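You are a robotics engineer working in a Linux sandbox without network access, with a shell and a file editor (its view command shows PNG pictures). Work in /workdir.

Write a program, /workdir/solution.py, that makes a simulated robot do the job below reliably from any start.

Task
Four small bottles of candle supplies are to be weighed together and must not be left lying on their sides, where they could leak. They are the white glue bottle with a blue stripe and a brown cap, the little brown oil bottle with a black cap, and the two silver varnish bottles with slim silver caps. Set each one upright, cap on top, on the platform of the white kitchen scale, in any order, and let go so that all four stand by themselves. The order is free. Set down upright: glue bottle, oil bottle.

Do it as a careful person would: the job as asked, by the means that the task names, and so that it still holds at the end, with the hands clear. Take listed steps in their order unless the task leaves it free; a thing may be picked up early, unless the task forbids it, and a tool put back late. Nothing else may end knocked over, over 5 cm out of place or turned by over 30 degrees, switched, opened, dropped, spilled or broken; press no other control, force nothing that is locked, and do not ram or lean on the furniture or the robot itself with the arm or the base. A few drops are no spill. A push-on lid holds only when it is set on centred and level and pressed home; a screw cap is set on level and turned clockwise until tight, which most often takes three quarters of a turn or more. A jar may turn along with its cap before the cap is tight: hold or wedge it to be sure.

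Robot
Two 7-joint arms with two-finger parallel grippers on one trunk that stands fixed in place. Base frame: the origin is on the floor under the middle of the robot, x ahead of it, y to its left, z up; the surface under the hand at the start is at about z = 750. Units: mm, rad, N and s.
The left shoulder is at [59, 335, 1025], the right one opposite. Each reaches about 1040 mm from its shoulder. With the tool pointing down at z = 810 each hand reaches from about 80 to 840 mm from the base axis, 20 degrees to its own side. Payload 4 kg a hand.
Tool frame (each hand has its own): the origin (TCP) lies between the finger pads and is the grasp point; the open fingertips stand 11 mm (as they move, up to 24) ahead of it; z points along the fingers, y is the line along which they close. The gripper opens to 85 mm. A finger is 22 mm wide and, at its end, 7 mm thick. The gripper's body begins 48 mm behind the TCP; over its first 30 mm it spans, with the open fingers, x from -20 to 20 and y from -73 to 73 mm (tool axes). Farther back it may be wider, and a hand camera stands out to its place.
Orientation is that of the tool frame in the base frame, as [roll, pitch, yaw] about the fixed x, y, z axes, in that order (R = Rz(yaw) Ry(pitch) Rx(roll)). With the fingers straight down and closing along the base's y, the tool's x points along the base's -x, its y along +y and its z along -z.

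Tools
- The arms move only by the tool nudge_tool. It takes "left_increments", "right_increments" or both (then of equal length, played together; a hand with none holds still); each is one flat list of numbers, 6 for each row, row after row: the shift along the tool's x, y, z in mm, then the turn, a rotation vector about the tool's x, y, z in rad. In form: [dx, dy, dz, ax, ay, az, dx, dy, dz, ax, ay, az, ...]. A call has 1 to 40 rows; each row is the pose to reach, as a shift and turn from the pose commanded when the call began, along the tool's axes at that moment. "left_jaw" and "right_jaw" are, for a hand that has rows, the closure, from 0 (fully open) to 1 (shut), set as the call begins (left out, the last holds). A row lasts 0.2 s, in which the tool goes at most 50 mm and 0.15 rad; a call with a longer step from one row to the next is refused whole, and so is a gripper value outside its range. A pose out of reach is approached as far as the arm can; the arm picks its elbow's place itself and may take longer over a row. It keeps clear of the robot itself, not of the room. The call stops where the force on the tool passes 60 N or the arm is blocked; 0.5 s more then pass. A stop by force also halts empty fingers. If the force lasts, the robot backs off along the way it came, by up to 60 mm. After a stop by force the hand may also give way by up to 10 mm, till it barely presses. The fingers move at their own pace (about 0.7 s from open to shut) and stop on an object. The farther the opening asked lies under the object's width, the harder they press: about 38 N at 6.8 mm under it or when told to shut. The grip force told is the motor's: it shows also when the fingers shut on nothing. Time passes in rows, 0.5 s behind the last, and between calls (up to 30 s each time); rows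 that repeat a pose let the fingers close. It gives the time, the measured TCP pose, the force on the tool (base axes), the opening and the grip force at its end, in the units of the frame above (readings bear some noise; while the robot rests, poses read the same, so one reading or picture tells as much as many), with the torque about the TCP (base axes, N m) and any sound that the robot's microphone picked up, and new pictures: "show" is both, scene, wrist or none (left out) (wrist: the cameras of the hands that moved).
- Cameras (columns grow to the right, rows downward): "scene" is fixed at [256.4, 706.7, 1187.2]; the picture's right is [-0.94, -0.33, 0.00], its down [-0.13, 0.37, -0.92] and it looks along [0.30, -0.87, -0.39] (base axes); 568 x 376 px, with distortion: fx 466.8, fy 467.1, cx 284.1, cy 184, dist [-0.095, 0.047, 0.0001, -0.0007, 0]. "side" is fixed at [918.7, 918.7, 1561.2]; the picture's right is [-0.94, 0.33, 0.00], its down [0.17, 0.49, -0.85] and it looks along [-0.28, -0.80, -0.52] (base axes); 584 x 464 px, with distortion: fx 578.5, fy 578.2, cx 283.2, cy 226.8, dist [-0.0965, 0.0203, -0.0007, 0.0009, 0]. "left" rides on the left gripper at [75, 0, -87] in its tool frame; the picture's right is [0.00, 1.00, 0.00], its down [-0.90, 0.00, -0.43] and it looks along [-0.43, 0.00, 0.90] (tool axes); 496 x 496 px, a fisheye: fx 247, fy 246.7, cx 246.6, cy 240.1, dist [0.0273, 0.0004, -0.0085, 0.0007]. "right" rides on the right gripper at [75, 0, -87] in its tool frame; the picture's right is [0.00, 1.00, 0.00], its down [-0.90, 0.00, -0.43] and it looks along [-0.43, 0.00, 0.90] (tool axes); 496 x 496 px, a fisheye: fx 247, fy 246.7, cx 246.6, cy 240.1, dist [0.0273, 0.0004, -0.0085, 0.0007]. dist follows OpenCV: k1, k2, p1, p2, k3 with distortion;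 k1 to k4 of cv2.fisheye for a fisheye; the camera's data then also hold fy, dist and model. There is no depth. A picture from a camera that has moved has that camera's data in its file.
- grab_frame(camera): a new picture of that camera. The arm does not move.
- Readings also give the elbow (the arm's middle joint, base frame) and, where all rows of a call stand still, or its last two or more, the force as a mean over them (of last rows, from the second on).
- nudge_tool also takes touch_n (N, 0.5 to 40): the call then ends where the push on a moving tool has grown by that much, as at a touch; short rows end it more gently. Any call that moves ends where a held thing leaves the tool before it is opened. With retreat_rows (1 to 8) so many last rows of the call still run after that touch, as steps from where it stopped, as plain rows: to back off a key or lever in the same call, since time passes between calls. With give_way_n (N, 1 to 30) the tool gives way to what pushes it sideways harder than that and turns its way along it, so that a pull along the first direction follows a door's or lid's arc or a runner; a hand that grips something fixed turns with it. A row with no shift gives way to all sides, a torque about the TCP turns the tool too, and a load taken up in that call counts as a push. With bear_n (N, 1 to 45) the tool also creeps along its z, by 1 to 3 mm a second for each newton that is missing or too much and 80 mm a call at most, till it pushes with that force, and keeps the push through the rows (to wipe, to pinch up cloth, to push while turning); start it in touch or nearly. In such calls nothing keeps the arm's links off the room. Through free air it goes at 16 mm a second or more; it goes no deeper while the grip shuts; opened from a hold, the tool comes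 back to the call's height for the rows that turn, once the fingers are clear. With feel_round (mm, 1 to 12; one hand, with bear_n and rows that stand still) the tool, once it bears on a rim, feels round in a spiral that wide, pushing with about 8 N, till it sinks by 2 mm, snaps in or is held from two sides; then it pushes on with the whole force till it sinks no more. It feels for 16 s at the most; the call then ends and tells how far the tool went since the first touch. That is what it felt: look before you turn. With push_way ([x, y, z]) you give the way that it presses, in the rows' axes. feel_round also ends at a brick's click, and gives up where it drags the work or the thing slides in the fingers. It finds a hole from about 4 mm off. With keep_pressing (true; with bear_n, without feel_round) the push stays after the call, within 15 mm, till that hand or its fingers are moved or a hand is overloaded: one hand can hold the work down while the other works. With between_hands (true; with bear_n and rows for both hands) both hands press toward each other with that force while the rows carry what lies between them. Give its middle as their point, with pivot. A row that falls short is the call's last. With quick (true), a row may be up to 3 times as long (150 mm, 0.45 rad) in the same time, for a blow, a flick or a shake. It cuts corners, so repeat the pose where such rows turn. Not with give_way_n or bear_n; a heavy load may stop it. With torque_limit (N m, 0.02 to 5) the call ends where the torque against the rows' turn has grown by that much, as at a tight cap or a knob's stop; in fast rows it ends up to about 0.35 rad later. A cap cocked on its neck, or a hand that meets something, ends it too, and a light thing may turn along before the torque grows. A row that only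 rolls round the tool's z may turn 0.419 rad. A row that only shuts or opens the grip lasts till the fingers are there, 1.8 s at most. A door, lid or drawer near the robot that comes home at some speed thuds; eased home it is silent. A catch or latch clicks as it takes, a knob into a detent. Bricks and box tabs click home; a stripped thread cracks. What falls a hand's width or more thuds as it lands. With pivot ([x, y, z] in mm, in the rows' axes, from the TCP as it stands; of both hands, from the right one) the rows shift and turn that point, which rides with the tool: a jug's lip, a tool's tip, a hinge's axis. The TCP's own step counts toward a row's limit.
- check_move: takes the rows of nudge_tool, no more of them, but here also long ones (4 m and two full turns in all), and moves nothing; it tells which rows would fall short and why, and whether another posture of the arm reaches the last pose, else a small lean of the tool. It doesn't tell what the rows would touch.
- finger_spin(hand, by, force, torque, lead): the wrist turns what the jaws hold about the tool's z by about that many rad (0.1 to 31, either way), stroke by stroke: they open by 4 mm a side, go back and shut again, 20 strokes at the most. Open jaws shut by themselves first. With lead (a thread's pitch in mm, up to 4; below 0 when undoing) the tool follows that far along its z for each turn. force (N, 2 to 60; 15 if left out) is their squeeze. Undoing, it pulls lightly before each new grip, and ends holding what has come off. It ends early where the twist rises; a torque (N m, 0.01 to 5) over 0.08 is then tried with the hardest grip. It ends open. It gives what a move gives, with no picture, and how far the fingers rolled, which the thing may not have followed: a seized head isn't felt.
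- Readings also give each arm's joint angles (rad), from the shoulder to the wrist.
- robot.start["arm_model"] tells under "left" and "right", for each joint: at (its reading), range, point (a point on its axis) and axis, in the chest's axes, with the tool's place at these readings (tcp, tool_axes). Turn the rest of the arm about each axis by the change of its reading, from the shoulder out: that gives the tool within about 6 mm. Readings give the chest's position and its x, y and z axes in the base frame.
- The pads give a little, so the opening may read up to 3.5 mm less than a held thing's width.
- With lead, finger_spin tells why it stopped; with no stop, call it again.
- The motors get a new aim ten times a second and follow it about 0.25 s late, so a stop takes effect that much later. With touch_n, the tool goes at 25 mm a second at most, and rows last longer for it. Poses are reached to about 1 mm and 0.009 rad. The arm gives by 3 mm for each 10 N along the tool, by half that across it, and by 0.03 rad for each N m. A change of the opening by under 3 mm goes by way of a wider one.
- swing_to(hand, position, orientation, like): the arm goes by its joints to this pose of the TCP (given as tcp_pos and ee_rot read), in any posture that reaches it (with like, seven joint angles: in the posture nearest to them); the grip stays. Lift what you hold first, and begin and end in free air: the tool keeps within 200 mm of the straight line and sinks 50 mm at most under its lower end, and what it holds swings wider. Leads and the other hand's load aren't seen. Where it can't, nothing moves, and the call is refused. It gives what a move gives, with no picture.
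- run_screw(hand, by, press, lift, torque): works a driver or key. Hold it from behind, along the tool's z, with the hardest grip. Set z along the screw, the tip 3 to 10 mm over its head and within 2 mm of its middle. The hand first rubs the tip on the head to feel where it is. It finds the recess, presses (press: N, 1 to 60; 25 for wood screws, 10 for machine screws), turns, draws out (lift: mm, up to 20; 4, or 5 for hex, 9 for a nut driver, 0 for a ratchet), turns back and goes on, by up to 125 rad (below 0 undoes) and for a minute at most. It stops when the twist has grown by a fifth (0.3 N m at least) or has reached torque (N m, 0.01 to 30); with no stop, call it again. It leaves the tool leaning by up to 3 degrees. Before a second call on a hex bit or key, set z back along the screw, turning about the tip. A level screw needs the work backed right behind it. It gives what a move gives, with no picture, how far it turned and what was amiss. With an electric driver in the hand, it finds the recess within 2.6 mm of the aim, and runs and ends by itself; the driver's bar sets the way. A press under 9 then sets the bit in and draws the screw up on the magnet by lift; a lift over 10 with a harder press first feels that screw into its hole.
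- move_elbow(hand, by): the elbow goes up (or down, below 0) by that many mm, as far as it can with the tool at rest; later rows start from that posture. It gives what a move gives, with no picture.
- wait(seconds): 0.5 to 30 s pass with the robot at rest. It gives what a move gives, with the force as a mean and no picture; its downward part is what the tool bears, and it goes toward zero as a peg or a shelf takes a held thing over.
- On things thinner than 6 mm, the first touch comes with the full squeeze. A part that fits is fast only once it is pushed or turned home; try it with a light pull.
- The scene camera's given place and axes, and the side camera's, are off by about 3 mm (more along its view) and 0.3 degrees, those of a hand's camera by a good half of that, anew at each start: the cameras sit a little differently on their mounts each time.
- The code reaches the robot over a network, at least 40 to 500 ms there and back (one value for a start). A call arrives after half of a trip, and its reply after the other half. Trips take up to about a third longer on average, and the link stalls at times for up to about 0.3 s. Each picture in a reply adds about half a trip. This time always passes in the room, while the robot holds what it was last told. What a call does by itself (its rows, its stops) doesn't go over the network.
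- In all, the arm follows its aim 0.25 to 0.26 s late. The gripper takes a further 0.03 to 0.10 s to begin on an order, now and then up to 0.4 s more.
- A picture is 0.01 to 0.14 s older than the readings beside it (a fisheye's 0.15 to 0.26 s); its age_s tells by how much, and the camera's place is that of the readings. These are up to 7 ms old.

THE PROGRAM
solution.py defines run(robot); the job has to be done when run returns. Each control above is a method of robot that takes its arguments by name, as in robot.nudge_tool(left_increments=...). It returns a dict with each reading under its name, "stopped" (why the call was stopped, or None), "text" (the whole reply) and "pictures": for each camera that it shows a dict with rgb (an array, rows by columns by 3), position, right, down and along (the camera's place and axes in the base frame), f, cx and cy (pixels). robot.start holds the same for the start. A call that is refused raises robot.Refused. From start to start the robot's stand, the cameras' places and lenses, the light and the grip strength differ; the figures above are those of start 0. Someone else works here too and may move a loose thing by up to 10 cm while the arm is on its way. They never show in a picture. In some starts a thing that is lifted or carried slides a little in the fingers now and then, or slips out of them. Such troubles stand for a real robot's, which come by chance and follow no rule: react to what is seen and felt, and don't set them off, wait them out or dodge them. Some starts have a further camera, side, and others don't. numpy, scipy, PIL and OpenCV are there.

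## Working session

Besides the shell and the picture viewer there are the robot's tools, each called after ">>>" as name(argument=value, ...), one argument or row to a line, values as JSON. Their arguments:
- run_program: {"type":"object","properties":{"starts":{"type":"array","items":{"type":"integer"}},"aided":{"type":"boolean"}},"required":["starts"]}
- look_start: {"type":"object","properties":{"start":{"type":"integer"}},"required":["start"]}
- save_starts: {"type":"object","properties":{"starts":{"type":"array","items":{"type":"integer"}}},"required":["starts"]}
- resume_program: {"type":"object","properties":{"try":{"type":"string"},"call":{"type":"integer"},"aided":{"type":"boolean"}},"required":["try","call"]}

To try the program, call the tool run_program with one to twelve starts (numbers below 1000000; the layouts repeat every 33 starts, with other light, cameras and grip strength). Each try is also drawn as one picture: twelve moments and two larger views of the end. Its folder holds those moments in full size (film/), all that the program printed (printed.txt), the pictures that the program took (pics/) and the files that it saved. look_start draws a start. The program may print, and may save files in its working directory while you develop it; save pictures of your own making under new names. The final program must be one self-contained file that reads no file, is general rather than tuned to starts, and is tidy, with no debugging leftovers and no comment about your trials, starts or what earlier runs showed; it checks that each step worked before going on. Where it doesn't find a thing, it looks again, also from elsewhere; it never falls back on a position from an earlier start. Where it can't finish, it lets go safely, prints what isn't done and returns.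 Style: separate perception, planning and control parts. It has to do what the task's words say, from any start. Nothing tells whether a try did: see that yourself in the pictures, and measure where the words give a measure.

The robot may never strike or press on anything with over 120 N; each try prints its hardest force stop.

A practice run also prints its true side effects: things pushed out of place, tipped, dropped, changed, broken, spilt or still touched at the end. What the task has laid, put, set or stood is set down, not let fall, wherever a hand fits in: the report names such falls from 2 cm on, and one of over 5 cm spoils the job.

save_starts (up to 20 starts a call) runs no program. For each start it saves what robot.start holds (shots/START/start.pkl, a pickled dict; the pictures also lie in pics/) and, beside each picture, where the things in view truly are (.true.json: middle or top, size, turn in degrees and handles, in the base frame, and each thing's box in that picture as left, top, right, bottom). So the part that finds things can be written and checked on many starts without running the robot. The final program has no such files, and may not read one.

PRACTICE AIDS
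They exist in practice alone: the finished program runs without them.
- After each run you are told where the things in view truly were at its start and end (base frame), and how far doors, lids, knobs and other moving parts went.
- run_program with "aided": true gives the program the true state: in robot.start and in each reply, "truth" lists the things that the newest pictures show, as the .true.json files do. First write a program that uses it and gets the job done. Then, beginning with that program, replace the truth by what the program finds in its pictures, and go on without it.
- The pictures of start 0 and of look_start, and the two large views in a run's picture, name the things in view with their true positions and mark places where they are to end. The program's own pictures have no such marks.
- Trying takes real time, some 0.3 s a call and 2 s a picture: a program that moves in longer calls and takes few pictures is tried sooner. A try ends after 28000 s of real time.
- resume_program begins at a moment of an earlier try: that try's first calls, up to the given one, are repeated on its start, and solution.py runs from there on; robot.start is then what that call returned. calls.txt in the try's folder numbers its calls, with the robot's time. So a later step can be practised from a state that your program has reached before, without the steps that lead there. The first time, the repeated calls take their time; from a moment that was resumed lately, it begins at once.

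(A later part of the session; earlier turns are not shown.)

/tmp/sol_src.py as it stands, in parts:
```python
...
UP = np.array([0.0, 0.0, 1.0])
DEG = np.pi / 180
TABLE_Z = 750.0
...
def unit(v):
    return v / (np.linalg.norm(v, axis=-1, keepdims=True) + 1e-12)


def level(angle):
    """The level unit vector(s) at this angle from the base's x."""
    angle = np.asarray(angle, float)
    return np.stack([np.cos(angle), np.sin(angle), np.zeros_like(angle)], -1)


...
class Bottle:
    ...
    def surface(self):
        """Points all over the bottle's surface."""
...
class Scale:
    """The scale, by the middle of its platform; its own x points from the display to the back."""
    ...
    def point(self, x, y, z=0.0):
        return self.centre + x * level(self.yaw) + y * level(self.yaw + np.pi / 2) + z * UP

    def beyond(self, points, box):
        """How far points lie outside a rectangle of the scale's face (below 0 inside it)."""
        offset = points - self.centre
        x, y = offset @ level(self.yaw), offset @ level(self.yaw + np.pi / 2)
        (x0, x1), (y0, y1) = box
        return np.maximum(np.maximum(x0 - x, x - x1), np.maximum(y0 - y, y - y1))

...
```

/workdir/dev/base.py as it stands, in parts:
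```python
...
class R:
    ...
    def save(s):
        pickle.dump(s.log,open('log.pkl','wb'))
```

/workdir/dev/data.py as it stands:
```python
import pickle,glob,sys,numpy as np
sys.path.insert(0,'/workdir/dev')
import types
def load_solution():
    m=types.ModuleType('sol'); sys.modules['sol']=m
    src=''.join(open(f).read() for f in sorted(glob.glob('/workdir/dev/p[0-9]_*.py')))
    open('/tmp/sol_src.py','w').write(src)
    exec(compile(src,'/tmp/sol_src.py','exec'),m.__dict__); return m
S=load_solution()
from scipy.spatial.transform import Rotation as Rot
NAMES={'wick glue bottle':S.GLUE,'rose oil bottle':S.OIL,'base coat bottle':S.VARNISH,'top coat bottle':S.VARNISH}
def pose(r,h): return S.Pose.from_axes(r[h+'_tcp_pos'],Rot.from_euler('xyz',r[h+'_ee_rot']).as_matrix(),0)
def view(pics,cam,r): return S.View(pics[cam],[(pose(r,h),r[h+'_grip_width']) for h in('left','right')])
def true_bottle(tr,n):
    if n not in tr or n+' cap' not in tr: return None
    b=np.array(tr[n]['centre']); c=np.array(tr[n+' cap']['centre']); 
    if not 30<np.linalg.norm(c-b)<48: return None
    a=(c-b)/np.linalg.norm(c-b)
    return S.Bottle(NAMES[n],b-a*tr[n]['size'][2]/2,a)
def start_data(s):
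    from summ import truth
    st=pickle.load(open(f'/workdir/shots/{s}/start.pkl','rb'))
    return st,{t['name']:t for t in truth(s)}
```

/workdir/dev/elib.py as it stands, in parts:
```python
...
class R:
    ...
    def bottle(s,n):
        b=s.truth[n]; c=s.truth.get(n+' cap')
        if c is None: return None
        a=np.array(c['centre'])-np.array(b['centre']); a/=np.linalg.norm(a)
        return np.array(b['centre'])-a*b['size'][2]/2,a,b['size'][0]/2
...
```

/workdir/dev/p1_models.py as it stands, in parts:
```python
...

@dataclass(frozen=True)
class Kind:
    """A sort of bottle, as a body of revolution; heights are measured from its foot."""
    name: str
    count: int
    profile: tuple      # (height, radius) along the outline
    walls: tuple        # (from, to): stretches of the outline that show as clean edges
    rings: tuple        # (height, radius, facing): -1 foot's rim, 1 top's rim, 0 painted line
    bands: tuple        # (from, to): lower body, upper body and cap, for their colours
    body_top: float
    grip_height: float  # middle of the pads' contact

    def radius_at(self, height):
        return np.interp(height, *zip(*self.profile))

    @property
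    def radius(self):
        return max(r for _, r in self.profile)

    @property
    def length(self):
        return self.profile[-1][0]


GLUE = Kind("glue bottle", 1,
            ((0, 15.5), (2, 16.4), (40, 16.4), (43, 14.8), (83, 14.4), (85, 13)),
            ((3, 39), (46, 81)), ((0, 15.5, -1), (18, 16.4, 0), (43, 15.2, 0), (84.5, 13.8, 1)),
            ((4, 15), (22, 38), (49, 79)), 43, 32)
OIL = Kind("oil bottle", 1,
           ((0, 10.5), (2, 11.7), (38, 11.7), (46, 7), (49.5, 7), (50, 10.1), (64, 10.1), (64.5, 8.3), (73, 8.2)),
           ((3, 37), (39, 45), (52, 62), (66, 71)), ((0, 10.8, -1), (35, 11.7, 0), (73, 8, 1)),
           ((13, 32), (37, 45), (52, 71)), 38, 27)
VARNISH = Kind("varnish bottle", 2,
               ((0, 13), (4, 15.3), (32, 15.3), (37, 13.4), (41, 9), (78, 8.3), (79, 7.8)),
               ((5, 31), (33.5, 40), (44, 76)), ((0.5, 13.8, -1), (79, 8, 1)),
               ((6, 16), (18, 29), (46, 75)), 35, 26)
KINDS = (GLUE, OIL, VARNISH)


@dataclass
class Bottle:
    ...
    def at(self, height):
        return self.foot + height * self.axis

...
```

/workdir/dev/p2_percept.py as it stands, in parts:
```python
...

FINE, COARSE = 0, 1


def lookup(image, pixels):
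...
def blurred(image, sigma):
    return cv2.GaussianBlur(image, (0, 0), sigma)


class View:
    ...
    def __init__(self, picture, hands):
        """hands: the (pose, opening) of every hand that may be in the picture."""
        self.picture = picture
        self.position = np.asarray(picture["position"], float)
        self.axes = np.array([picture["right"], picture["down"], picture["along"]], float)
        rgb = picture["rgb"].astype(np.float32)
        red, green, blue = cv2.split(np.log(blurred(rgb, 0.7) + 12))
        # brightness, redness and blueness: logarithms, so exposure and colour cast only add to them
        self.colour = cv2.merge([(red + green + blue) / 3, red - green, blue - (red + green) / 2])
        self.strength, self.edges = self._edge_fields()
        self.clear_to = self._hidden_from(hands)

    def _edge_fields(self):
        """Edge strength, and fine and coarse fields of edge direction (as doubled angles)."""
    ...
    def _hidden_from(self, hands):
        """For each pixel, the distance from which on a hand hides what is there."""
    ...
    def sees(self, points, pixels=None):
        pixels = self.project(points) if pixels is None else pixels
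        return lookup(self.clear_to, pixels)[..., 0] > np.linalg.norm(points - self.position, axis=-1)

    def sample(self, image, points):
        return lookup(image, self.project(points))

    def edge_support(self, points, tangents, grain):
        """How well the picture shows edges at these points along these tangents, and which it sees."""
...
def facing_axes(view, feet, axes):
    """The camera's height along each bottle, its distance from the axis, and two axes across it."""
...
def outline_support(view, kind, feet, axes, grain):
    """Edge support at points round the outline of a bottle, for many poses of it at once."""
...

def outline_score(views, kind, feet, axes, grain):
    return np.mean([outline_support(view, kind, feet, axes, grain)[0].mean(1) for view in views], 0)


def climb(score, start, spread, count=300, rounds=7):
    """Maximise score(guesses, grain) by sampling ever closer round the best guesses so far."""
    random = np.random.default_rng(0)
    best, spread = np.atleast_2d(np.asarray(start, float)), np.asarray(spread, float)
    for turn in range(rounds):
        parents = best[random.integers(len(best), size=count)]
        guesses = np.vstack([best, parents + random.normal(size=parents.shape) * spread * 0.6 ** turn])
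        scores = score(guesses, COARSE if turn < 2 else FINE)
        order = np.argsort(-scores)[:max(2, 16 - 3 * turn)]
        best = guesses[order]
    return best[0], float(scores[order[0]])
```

```bash
cd /workdir/dev; python - <<'E'
s=open('p1_models.py').read()
a=s.index('@dataclass(frozen=True)\nclass Kind:'); b=s.index('@dataclass\nclass Bottle:')
new='''@dataclass(frozen=True)
class Band:
    """A stretch of a bottle and the range of its colour, against the picture's usual colour."""
    heights: tuple
    brightness: tuple
    redness: tuple
    blueness: tuple


@dataclass(frozen=True)
class Kind:
    """A sort of bottle, as a body of revolution; heights are measured from its foot."""
    name: str
    count: int
    profile: tuple      # (height, radius) along the outline
    walls: tuple        # (from, to): stretches of the outline that show as clean edges
    rings: tuple        # (height, radius, facing): -1 foot's rim, 1 top's rim, 0 painted line
    bands: tuple
    grip_height: float  # where the middle of the pads holds it best

    def radius_at(self, height):
        return np.interp(height, *zip(*self.profile))

    @property
    def radius(self):
        return max(r for _, r in self.profile)

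    @property
    def length(self):
        return self.profile[-1][0]


SILVER = ((-0.7, 0.4), (-0.03, 0.1), (-0.06, 0.04))
GLUE = Kind("glue bottle", 1,
            profile=((0, 15.5), (2, 16.4), (40, 16.4), (43, 14.8), (83, 14.4), (85, 13)),
            walls=((3, 39), (46, 81)),
            rings=((0, 15.5, -1), (18, 16.4, 0), (43, 15.2, 0), (84.5, 13.8, 1)),
            bands=(Band((4, 15), (-1.1, 0.0), (-0.2, 0.08), (0.2, 1.1)),
                   Band((22, 38), (-0.4, 0.6), (-0.05, 0.2), (-0.12, 0.1)),
                   Band((49, 79), (-1.1, -0.3), (0.07, 0.3), (-0.3, -0.1))),
            grip_height=32)
OIL = Kind("oil bottle", 1,
           profile=((0, 10.5), (2, 11.7), (38, 11.7), (46, 7), (49.5, 7), (50, 10.1), (64, 10.1), (64.5, 8.3),
                    (73, 8.2)),
           walls=((3, 37), (39, 45), (52, 62), (66, 71)),
           rings=((0, 10.8, -1), (35, 11.7, 0), (73, 8, 1)),
           bands=(Band((13, 32), (-1.4, 0.6), (-0.05, 0.3), (-0.25, 0.05)),
                  Band((37, 45), (-1.6, 0.0), (0.0, 0.3), (-0.25, 0.02)),
                  Band((52, 71), (-1.6, -0.6), (-0.05, 0.12), (-0.07, 0.05))),
           grip_height=27)
VARNISH = Kind("varnish bottle", 2,
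               profile=((0, 13), (4, 15.3), (32, 15.3), (37, 13.4), (41, 9), (78, 8.3), (79, 7.8)),
               walls=((5, 31), (33.5, 40), (44, 76)),
               rings=((0.5, 13.8, -1), (79, 8, 1)),
               bands=(Band((6, 16), *SILVER), Band((18, 29), *SILVER), Band((46, 75), *SILVER)),
               grip_height=26)
KINDS = (GLUE, OIL, VARNISH)


'''
open('p1_models.py','w').write(s[:a]+new+s[b:])

s=open('p2_percept.py').read()
a=s.index('def outline_score'); b=s.index('def climb')
s=s[:a]+'''def outline_score(views, kind, feet, axes, grain):
    """Mean edge support over what the views see of the outline; less where they see little of it."""
    found = [outline_support(view, kind, feet, axes, grain) for view in views]
    support, seen = (sum(part.mean(1) for part in parts) for parts in zip(*found))
    return support / np.maximum(seen, 0.7)


def colour_match(views, bottle):
    """1 where the bottle's bands have their colours, falling to 0 where they haven't."""
    kind, misfits = bottle.kind, []
    turn = np.linspace(-0.8, 0.8, 5)[:, None]
    for band in kind.bands:
        heights = np.linspace(*band.heights, 4)[:, None, None]
        colours = []
        for view in views:
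            _, _, near, aside = facing_axes(view, bottle.foot, bottle.axis)
            points = bottle.at(heights) + kind.radius_at(heights) * (np.cos(turn) * near + np.sin(turn) * aside)
            colours.append(view.sample(view.colour, points)[view.sees(points)])
        colours = np.vstack(colours)
        if len(colours) >= 5:
            low, high = np.transpose([band.brightness, band.redness, band.blueness])
            colour = np.median(colours, 0)
            misfits.append(np.abs(colour - np.clip(colour, low, high)) @ [2.5, 8.0, 6.0])
    return float(np.exp(-np.sum(misfits))) if len(misfits) >= 2 else 0.0


'''+s[b:]
s=s.replace('''        self.colour = cv2.merge([(red + green + blue) / 3, red - green, blue - (red + green) / 2])
        self.strength, self.edges = self._edge_fields()
        self.clear_to = self._hidden_from(hands)
''','''        self.colour = cv2.merge([(red + green + blue) / 3, red - green, blue - (red + green) / 2])
        self.strength, self.edges = self._edge_fields()
        self.clear_to = self._hidden_from(hands)
        self.colour -= np.median(self.colour[self.clear_to >= SIGHT], 0)
''').replace('FINE, COARSE = 0, 1\n','FINE, COARSE = 0, 1\nSIGHT = 480.0  # beyond this distance a hand\'s camera shows too little of a bottle\n').replace('1e4, 0)','SIGHT, 0)')
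open('p2_percept.py','w').write(s)
E
cat > t4.py <<'E'
from data import *
import cv2
from PIL import Image
ims=[]
for run in (8,11,14):
    L=pickle.load(open(f'/workdir/runs/006_start{run}/log.pkl','rb'))
    for t,pics,r,tr in L:
        if t=='survey': break
    vs=[view(pics,c,r) for c in ('left','right')]
    xs=np.arange(250,1000,2.);ys=np.arange(-650,650,2.)
    P=np.stack(np.broadcast_arrays(xs[:,None],ys[None,:],750.),-1)
    row=[]
    for v in vs:
        st=v.sample(v.strength,P)[...,0]; seen=v.sees(P)
        print(np.percentile(st[seen],[10,30,50]))
        im=np.dstack([np.clip(st*4000,0,255)]*3); im[(st>0.025)]=[255,0,0]; im[~seen]=[0,0,90]
        row.append(im)
    ims.append(np.hstack(row))
Image.fromarray(np.vstack(ims).astype(np.uint8)).save('/tmp/a.png')
E
python t4.py
```

```text
[0.00291074 0.00456655 0.0062619 ]
[0.00341466 0.00504687 0.00708095]
[0.00273688 0.00469156 0.00641704]
[0.00263774 0.00485961 0.00686588]
[0.00351266 0.00523466 0.00723532]
[0.0028686  0.00485073 0.00679117]
```

View /tmp/a.png

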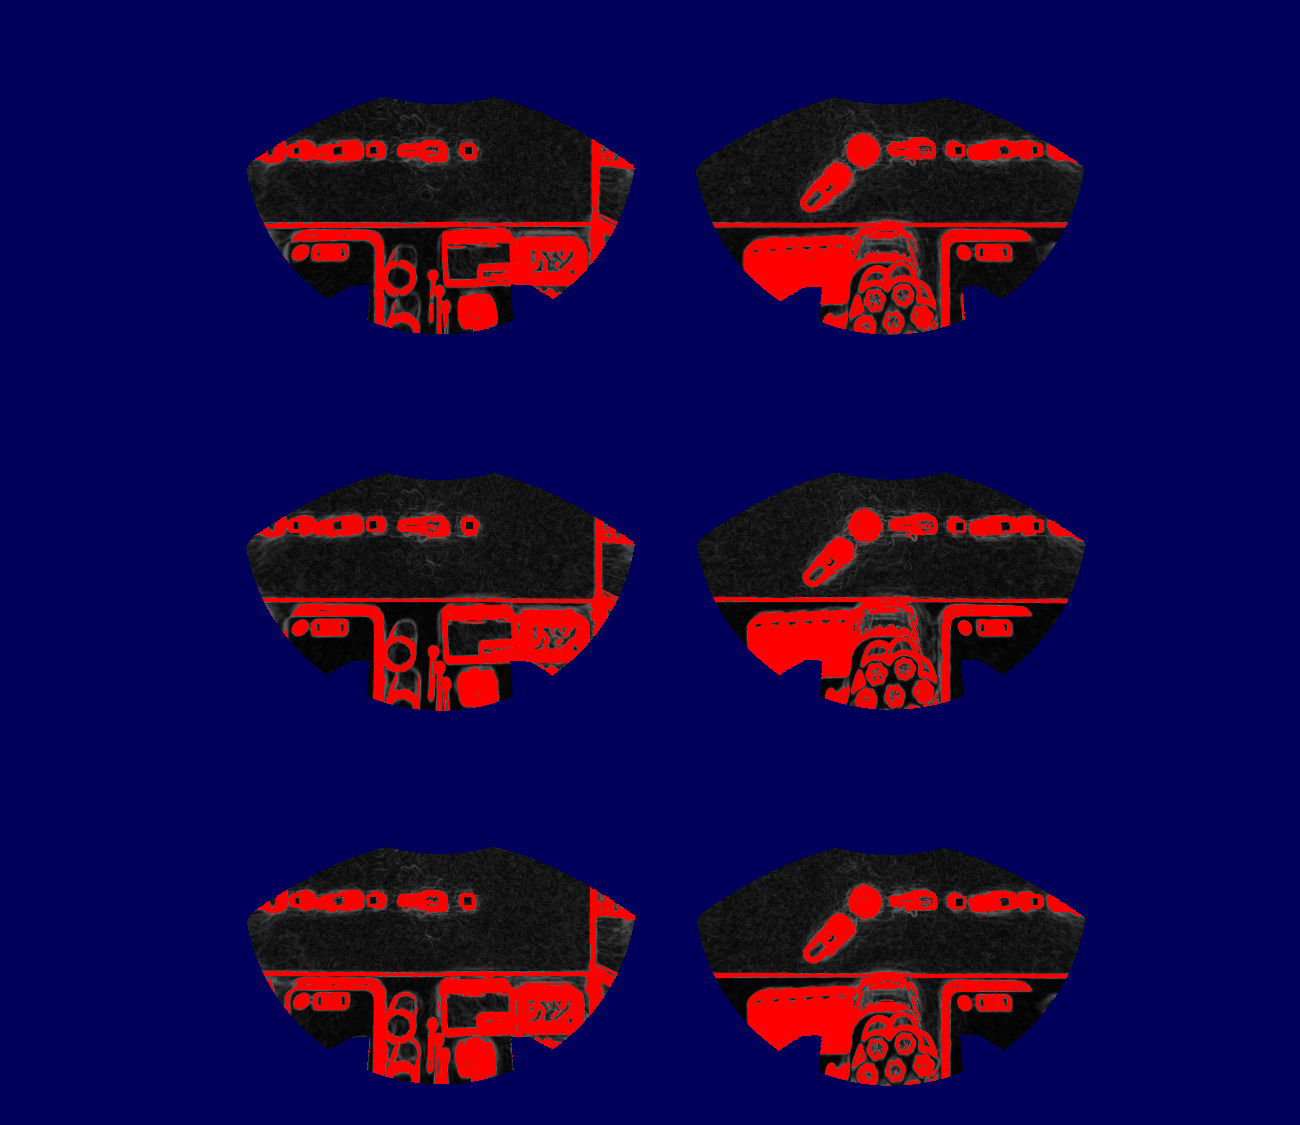

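```bash
cd /workdir/dev; cat > t5.py <<'E'
from data import *
import cv2
from PIL import Image
ims=[]
for run,tag in ((8,'survey'),(11,'survey'),(14,'final'),(12,'watch0')):
    L=pickle.load(open(f'/workdir/runs/006_start{run}/log.pkl','rb'))
    for t,pics,r,tr in L:
        if t==tag: break
    pan=np.array(tr['kitchen scale pan']['top'])
    vs=[view(pics,c,r) for c in ('left','right') if c in pics]
    if len(vs)==1: vs=vs*2
    xs=np.arange(-150,-50,.33);ys=np.arange(-100,100,.33)
    P=pan+np.stack(np.broadcast_arrays(xs[:,None],ys[None,:],0.),-1)
    row=[]
    for v in vs:
        im=v.sample(v.picture['rgb'],P).copy()
        f=lambda x,y:(int((y+100)/.33),int((x+150)/.33))
        cv2.rectangle(im,f(-117,-29.5),f(-93,29.5),(255,0,0)); cv2.circle(im,f(-104.5,-54.5),27,(255,0,0)); cv2.rectangle(im,f(-130,-82),f(0,82),(255,0,0))
        row.append(im)
        print([np.round(v.sample(v.colour,pan+np.array([p],float))[0],2) for p in ([-104,-60,0],[-104,22,0],[-80,0,0])])
    ims.append(np.hstack(row))
Image.fromarray(np.vstack(ims).astype(np.uint8)).save('/tmp/a.png')
E
python t5.py
```

```text
[array([-0.14,  0.02, -0.02], dtype=float32), array([ 0.24, -0.05, -0.05], dtype=float32), array([ 0.28,  0.02, -0.06], dtype=float32)]
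[array([-0.39,  0.02, -0.03], dtype=float32), array([ 0.25, -0.05, -0.05], dtype=float32), array([ 0.34, -0.02,  0.01], dtype=float32)]
[array([-0.12,  0.02, -0.02], dtype=float32), array([ 0.27, -0.05, -0.05], dtype=float32), array([ 0.35, -0.01,  0.02], dtype=float32)]
[array([-0.51,  0.06, -0.05], dtype=float32), array([ 0.29, -0.05, -0.05], dtype=float32), array([ 0.34, -0.01,  0.02], dtype=float32)]
[array([ 0.02, -0.  , -0.  ], dtype=float32), array([-0.19, -0.04, -0.06], dtype=float32), array([ 0.45, -0.02,  0.01], dtype=float32)]
[array([-0.58,  0.01, -0.04], dtype=float32), array([-0.15, -0.06, -0.05], dtype=float32), array([ 0.47, -0.02,  0.01], dtype=float32)]
[array([-0.02,  0.01,  0.01], dtype=float32), array([ 0.23, -0.07, -0.03], dtype=float32), array([ 0.39, -0.01,  0.  ], dtype=float32)]
[array([-0.02,  0.01,  0.01], dtype=float32), array([ 0.23, -0.07, -0.03], dtype=float32), array([ 0.39, -0.01,  0.  ], dtype=float32)]
```

View /tmp/a.png

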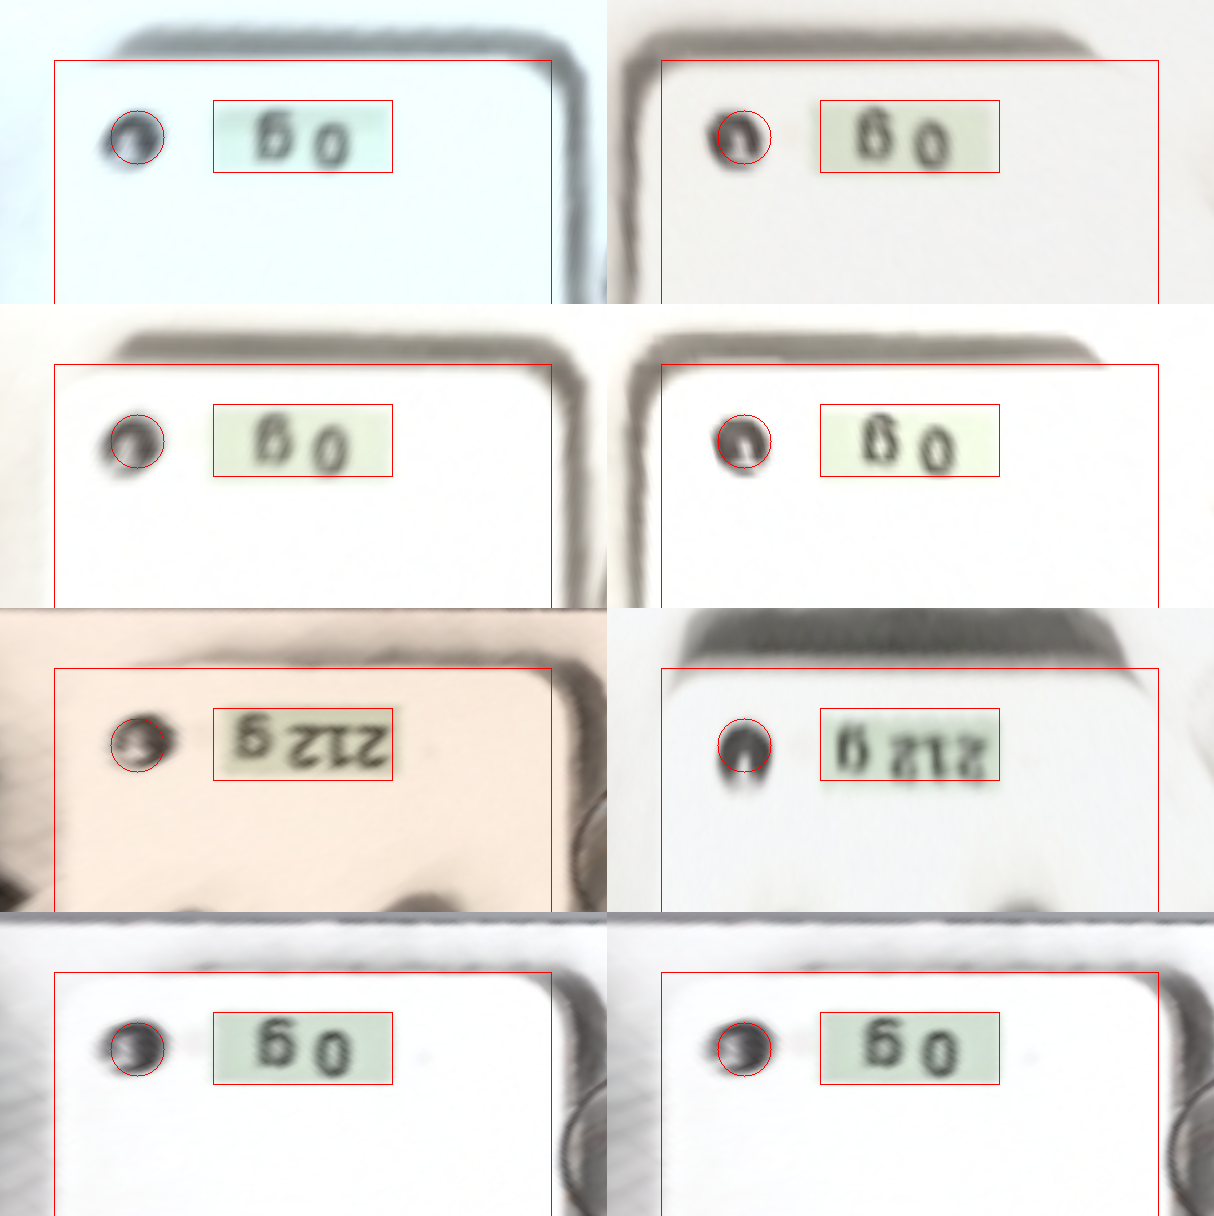

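```bash
cd /workdir/dev; cat > p3_find.py <<'E'


def lattice(xs, ys, z, origin=(0.0, 0.0), yaw=0.0):
    """A level grid of points."""
    return np.array([*origin[:2], z]) + xs[:, None, None] * level(yaw) + ys[:, None] * level(yaw + np.pi / 2)


def disc(radius):
    return cv2.getStructuringElement(cv2.MORPH_ELLIPSE, (2 * round(radius) + 1,) * 2)


def scale_face_match(view, yaw):
    """The place where the scale's front part, turned by yaw, best matches the view, and how well."""
    xs, ys = np.arange(-127.0, -72, 2), np.arange(-76.0, 77, 2)
    face, flat = lattice(xs, ys, 0.0), Scale(np.zeros(3), 0.0)
    button = np.linalg.norm(face[..., :2] - Scale.BUTTON, axis=-1) < Scale.BUTTON_RADIUS
    inside_display = flat.beyond(face, Scale.DISPLAY)
    template = blurred(-(button + 0.15 * (inside_display < 0) + 0.2 * (inside_display < -5)).astype(np.float32), 1.0)
    span = np.arange(-400.0, 400, 2)
    grid = lattice(span, span, TABLE_Z + Scale.THICKNESS, view.position, yaw)
    match = cv2.matchTemplate(view.sample(view.colour[..., 0], grid), template, cv2.TM_CCOEFF_NORMED)
    whole = cv2.erode(view.sees(grid).astype(np.uint8), np.ones(template.shape, np.uint8), anchor=(0, 0))
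    match *= whole[:match.shape[0], :match.shape[1]]
    corner = np.unravel_index(np.argmax(match), match.shape)
    return float(match[corner]), Scale(grid[corner] - xs[0] * level(yaw) - ys[0] * level(yaw + np.pi / 2), yaw)


def fit_scale(views, scale):
    """Settle the scale's place on the edges of its display, its button and its body."""
    (near, far), (right, left) = Scale.DISPLAY
    (front, _), (_, side) = Scale.BODY
    lines = [((x, right + 3), (x, left - 3)) for x in (near, far)] + [((front, 15 - side), (front, side - 15))]
    lines += [((near + 3, y), (far - 3, y)) for y in (right, left)] + [((front + 15, y), (0, y)) for y in (-side, side)]
    turn = np.linspace(0, 2 * np.pi, 12, endpoint=False)
    points = np.vstack([np.linspace(*line, 12) for line in lines] + [Scale.BUTTON + Scale.BUTTON_RADIUS * level(turn)[:, :2]])
    tangents = np.vstack([np.tile(unit(np.subtract(b, a)), (12, 1)) for a, b in lines] + [level(turn + np.pi / 2)[:, :2]])

    def score(guesses, grain):
        axes = np.stack([level(guesses[:, 2]), level(guesses[:, 2] + np.pi / 2)], 1)
        display = np.column_stack([guesses[:, :2], np.full(len(guesses), scale.centre[2])])
        placed = display[:, None] + (points - [far, 0]) @ axes
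        return np.mean([view.edge_support(placed, tangents @ axes, grain)[0].mean(1) for view in views], 0)

    (x, y, yaw), _ = climb(score, [*scale.point(far, 0)[:2], scale.yaw], [1.5, 1.5, 0.05])
    return Scale(np.array([x, y, scale.centre[2]]) - far * level(yaw), yaw)


def find_scale(views):
    """The scale, or None."""
    matches = [scale_face_match(view, yaw) for view in views for yaw in np.arange(-48, 49, 8) * DEG]
    score, scale = max(matches, key=lambda match: match[0])
    return fit_scale(views, scale) if score > 0.7 else None


class Ground:
    """What a look over the table tells of it: where it is bare, and how high things may stand."""
    CELL = 2.5
    XS, YS = np.arange(150, 1100, CELL), np.arange(-750, 750, CELL)
    TABLE_THINGS, BENCH_THINGS = 30.0, 110.0

    def __init__(self, views):
        self.cells = lattice(self.XS, self.YS, TABLE_Z)
        self.bare = np.any([self._bare_in(view) for view in views], 0)
        table = np.zeros(self.bare.shape, np.uint8)
        if self.bare.any():
            cv2.fillConvexPoly(table, cv2.convexHull(cv2.findNonZero(self.bare.astype(np.uint8))), 1)
        self.off_table = self.CELL * cv2.distanceTransform(1 - table, cv2.DIST_L2, 3)
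        self.cluttered = cv2.erode((table & ~self.bare).astype(np.uint8), disc(1)) > 0

    def _bare_in(self, view):
        """The large smooth regions that are as bright as the largest."""
        smooth = (view.sample(view.strength, self.cells)[..., 0] < EDGE) & view.sees(self.cells)
        _, labels = cv2.connectedComponents(smooth.astype(np.uint8), connectivity=4)
        sizes = np.bincount(labels[smooth], minlength=labels.max() + 1)
        brightness = np.bincount(labels.ravel(), view.sample(view.colour, self.cells)[..., 0].ravel()) / (sizes + 1e-6)
        return ((sizes * self.CELL ** 2 > 15000) & (abs(brightness - brightness[sizes.argmax()]) < 0.15))[labels]

    def index(self, points):
        cell = np.round((points[..., :2] - [self.XS[0], self.YS[0]]) / self.CELL).astype(int)
        return np.clip(cell[..., 0], 0, len(self.XS) - 1), np.clip(cell[..., 1], 0, len(self.YS) - 1)

    def footprint(self, bottle, margin):
        mask = np.zeros(self.bare.shape, np.uint8)
        mask[self.index(bottle.surface())] = 1
        cv2.fillConvexPoly(mask, cv2.convexHull(cv2.findNonZero(mask)), 1)
        return cv2.dilate(mask, disc(margin / self.CELL)) > 0

    def explain(self, bottle):
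        """Take a bottle that has been found out of the unknown clutter."""
        self.cluttered &= ~self.footprint(bottle, 15.0 if bottle.standing else 7.5)

    def heights(self, scale, bottles):
        """A map of the height that is safe to pass, with these bottles in their places."""
        off_scale = scale.beyond(self.cells, Scale.BODY)
        bench = np.minimum(3.0 * (self.off_table - 5), Scale.THICKNESS + 2.0 * np.maximum(off_scale - 15, 0))
        rise = np.maximum(np.clip(bench, 0, self.BENCH_THINGS), self.TABLE_THINGS * self.cluttered)
        heights = np.where(off_scale < 3, scale.centre[2], TABLE_Z + rise)
        for bottle in bottles:
            heights = np.maximum(heights, self.footprint(bottle, 2.5) * bottle.surface()[:, 2].max())
        return heights


def resting(kind, guesses, standing, surface):
    """Feet and axes of a bottle that rests on a surface, for guesses (x, y of its middle, heading)."""
    axes = np.tile(UP, (len(guesses), 1)) if standing else level(guesses[:, 2])
    height = surface + (kind.length / 2 if standing else kind.radius)
    return np.column_stack([guesses[:, :2], np.full(len(guesses), height)]) - kind.length / 2 * axes, axes


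def settle_bottle(views, kind, guess, standing, surface):
    """The resting bottle near a guess that the views support best, with its score."""
    def score(guesses, grain):
        return outline_score(views, kind, *resting(kind, guesses, standing, surface), grain)

    best, support = climb(score, guess, [3.0, 3.0, 0.12], count=150)
    feet, axes = resting(kind, best[None], standing, surface)
    bottle = Bottle(kind, feet[0], axes[0])
    return replace(bottle, score=support * colour_match(views, bottle))


def busy_places(views, places):
    """Those places of a lattice where every view that sees them shows some thing."""
    busy, seen = np.ones(places.shape[:2], bool), np.zeros(places.shape[:2], bool)
    for view in views:
        edges = (view.sample(cv2.dilate(view.strength, disc(2)), places) > EDGE).astype(np.uint8)
        sees = view.sees(places)
        busy &= (cv2.morphologyEx(edges, cv2.MORPH_CLOSE, disc(4)) > 0) | ~sees
        seen |= sees
    return busy & seen


def bottle_candidates(views, kind, standing, surface, region):
    """Likely poses of a bottle on a surface; region(places) tells where its middle may be."""
    height = surface + (kind.length / 2 if standing else kind.radius)
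    places = lattice(Ground.XS[::2], Ground.YS[::2], height)
    places = places[busy_places(views, places) & region(places)]
    headings = [0.0] if standing else np.arange(0, 360, 15) * DEG
    guesses = np.array([(x, y, heading) for x, y, _ in places for heading in headings])
    if not len(guesses):
        return []
    scores = np.concatenate([outline_score(views, kind, *resting(kind, part, standing, surface), COARSE)
                             for part in np.array_split(guesses, 1 + len(guesses) // 4000)])
    found = []
    while len(found) < 6 + len(places) // 400 and scores.max() > 0.15:
        guess = guesses[scores.argmax()]
        found.append(settle_bottle(views, kind, guess, standing, surface))
        alike = (np.linalg.norm(guesses[:, :2] - guess[:2], axis=1) < 14) & (np.cos(guesses[:, 2] - guess[2]) > 0.7)
        scores[alike] = 0
    return [bottle for bottle in found if bottle.score > BELIEVED]


def overlap(one, other):
    heights = np.linspace(0.15, 0.85, 8)[:, None]
    mine, its = (bottle.at(heights * bottle.kind.length) for bottle in (one, other))
    return np.linalg.norm((mine[:, None] - its)[..., :2], axis=-1).min() < 16


def best_set(candidates):
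    """The best-supported candidates that don't overlap, no more of a kind than there are."""
    chosen = []
    for bottle in sorted(candidates, key=lambda bottle: -bottle.score):
        is_spare = sum(other.kind is bottle.kind for other in chosen) >= bottle.kind.count
        if not is_spare and not any(overlap(bottle, other) for other in chosen):
            chosen.append(bottle)
    return chosen


def find_bottles(views, scale, off_scale):
    """The bottles that lie or stand on the scale, or on the table where off_scale(places) allows."""
    def on_scale(places):
        return scale.beyond(places, Scale.BODY) < 0

    surfaces = ((scale.centre[2], on_scale), (TABLE_Z, lambda places: off_scale(places) & ~on_scale(places)))
    return best_set([bottle for kind, standing, (surface, region) in product(KINDS, (False, True), surfaces)
                     for bottle in bottle_candidates(views, kind, standing, surface, region)])
E
sed -i 's/^FINE, COARSE = 0, 1$/FINE, COARSE = 0, 1\nEDGE = 0.025   # edge strength above which a place is no plain surface\nBELIEVED = 0.3  # score from which a bottle counts as seen/' p2_percept.py
cat > t6.py <<'E'
from data import *
import glob,time
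np.set_printoptions(precision=1,suppress=True,linewidth=200)
for f in sorted(glob.glob('/workdir/runs/006*/log.pkl')):
    L=pickle.load(open(f,'rb'))
    for t,pics,r,tr in L:
        if t in('survey','watch0'):
            vs=[view(pics,c,r) for c in ('left','right') if c in pics]
            pan=np.array(tr['kitchen scale pan']['top'])
            t0=time.time()
            ms=sorted([S.scale_face_match(v,y) for v in vs for y in np.arange(-48,49,8)*S.DEG],key=lambda m:-m[0])
            wrong=[m[0] for m in ms if np.linalg.norm(m[1].point(-105,-30)-pan-[-105,-30,0])>20]
            sc=S.fit_scale(vs,ms[0][1])
            print(f[14:26],t,round(ms[0][0],2),np.round(wrong[:1],2),sc.centre-pan,round(sc.yaw/S.DEG,1),round(time.time()-t0,1))
            if t=='survey':
                g=S.Ground(vs); t0=time.time()
                bs=S.find_bottles(vs,sc,lambda p:g.off_table[g.index(p)]<15)
                print('   t',round(time.time()-t0,1))
                for b in bs:
                    tb=min([true_bottle(tr,n) for n in NAMES if NAMES[n] is b.kind],key=lambda x:np.linalg.norm(x.middle-b.middle))
                    print('     ',b.kind.name[:4],round(b.score,2),b.middle-tb.middle,round(np.degrees(np.arccos(b.axis@tb.axis)),1),end='')
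                print()
E
python t6.py
```

```text
006_start10/ survey 0.88 [0.6] [0.2 1.1 0. ] 0.5 0.8
   t 8.1
      glue 0.89 [0.6 0.8 0.4] 0.2      oil  0.86 [ 0.8 -0.2  0. ] 1.6      varn 0.68 [ 0.9  0.2 -0.2] 1.4      varn 0.59 [ 0.9 -3.6 -0.2] 1.5
006_start10/ watch0 0.89 [0.4] [0.1 3.2 0. ] -0.0 0.3
006_start11/ survey 0.89 [0.7] [ 1.1 -2.1  0. ] -0.4 0.6
   t 5.9
      glue 0.9 [-1.   0.5  0.4] 0.2      oil  0.75 [-0.3  0.1  0. ] 1.7      varn 0.64 [-1.2  1.3 -0.2] 1.5      varn 0.6 [ 0.1 -0.5 -0.2] 1.4
006_start11/ watch0 0.89 [0.8] [ 2.1 -2.6  0. ] -0.2 0.3
006_start12/ survey 0.9 [0.7] [ 0.3 -2.6  0. ] -0.3 0.6
   t 5.6
      glue 0.89 [1.3 2.1 0.4] 0.4      oil  0.7 [-0.2 -1.8  0. ] 1.7      varn 0.69 [-1.4 -0.6 -0.2] 1.4      varn 0.57 [ 1.5 -0.8 -0.2] 1.5
006_start12/ watch0 0.88 [0.4] [-0.1  0.4  0. ] 0.0 0.3
006_start14/ survey 0.91 [0.7] [-1.1  2.6  0. ] 1.4 0.6
   t 6.5
      glue 0.88 [1.  1.  0.4] 0.0      varn 0.68 [-0.7  0.4 -0.2] 1.6      oil  0.61 [ 1.  -0.6  0. ] 1.8      varn 0.58 [ 1.8 -0.8 -0.2] 1.6
006_start14/ watch0 0.89 [0.4] [-1.8  3.8  0. ] 0.3 0.3
006_start15/ survey 0.89 [0.7] [-0.1 -2.9  0. ] -0.4 0.6
   t 6.1
      glue 0.88 [1.9 3.2 0.4] 0.2      varn 0.65 [-4.7 -1.3 -0.2] 1.4      varn 0.59 [ 2.5  0.4 -0.2] 1.5      oil  0.51 [ 2.5 -2.2  0. ] 1.6
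006_start15/ watch0 0.89 [0.4] [-1.8  0.7  0. ] -0.0 0.4
006_start8/l survey 0.89 [0.7] [ 0.2 -1.2  0. ] 0.7 0.7
   t 6.6
      glue 0.89 [-1.3 -3.3  0.4] 0.2      oil  0.8 [-1.  -1.6  0. ] 1.7      varn 0.68 [-1.   0.4 -0.2] 1.4      varn 0.63 [-0.8 -3.8 -0.2] 1.5
006_start8/l watch0 0.89 [0.5] [1.1 1.5 0. ] 0.1 0.3
006_start9/l survey 0.86 [0.5] [-1.  -3.5  0. ] -0.7 0.5
   t 6.2
      glue 0.92 [-1.3  3.4  0.4] 0.1      varn 0.72 [-2.5  0.6 -0.2] 1.4      oil  0.63 [-0.3 -1.3  0. ] 1.6      varn 0.62 [ 0.1  1.4 -0.2] 1.4
006_start9/l watch0 0.86 [0.4] [0.4 0.2 0. ] -0.1 0.3
```

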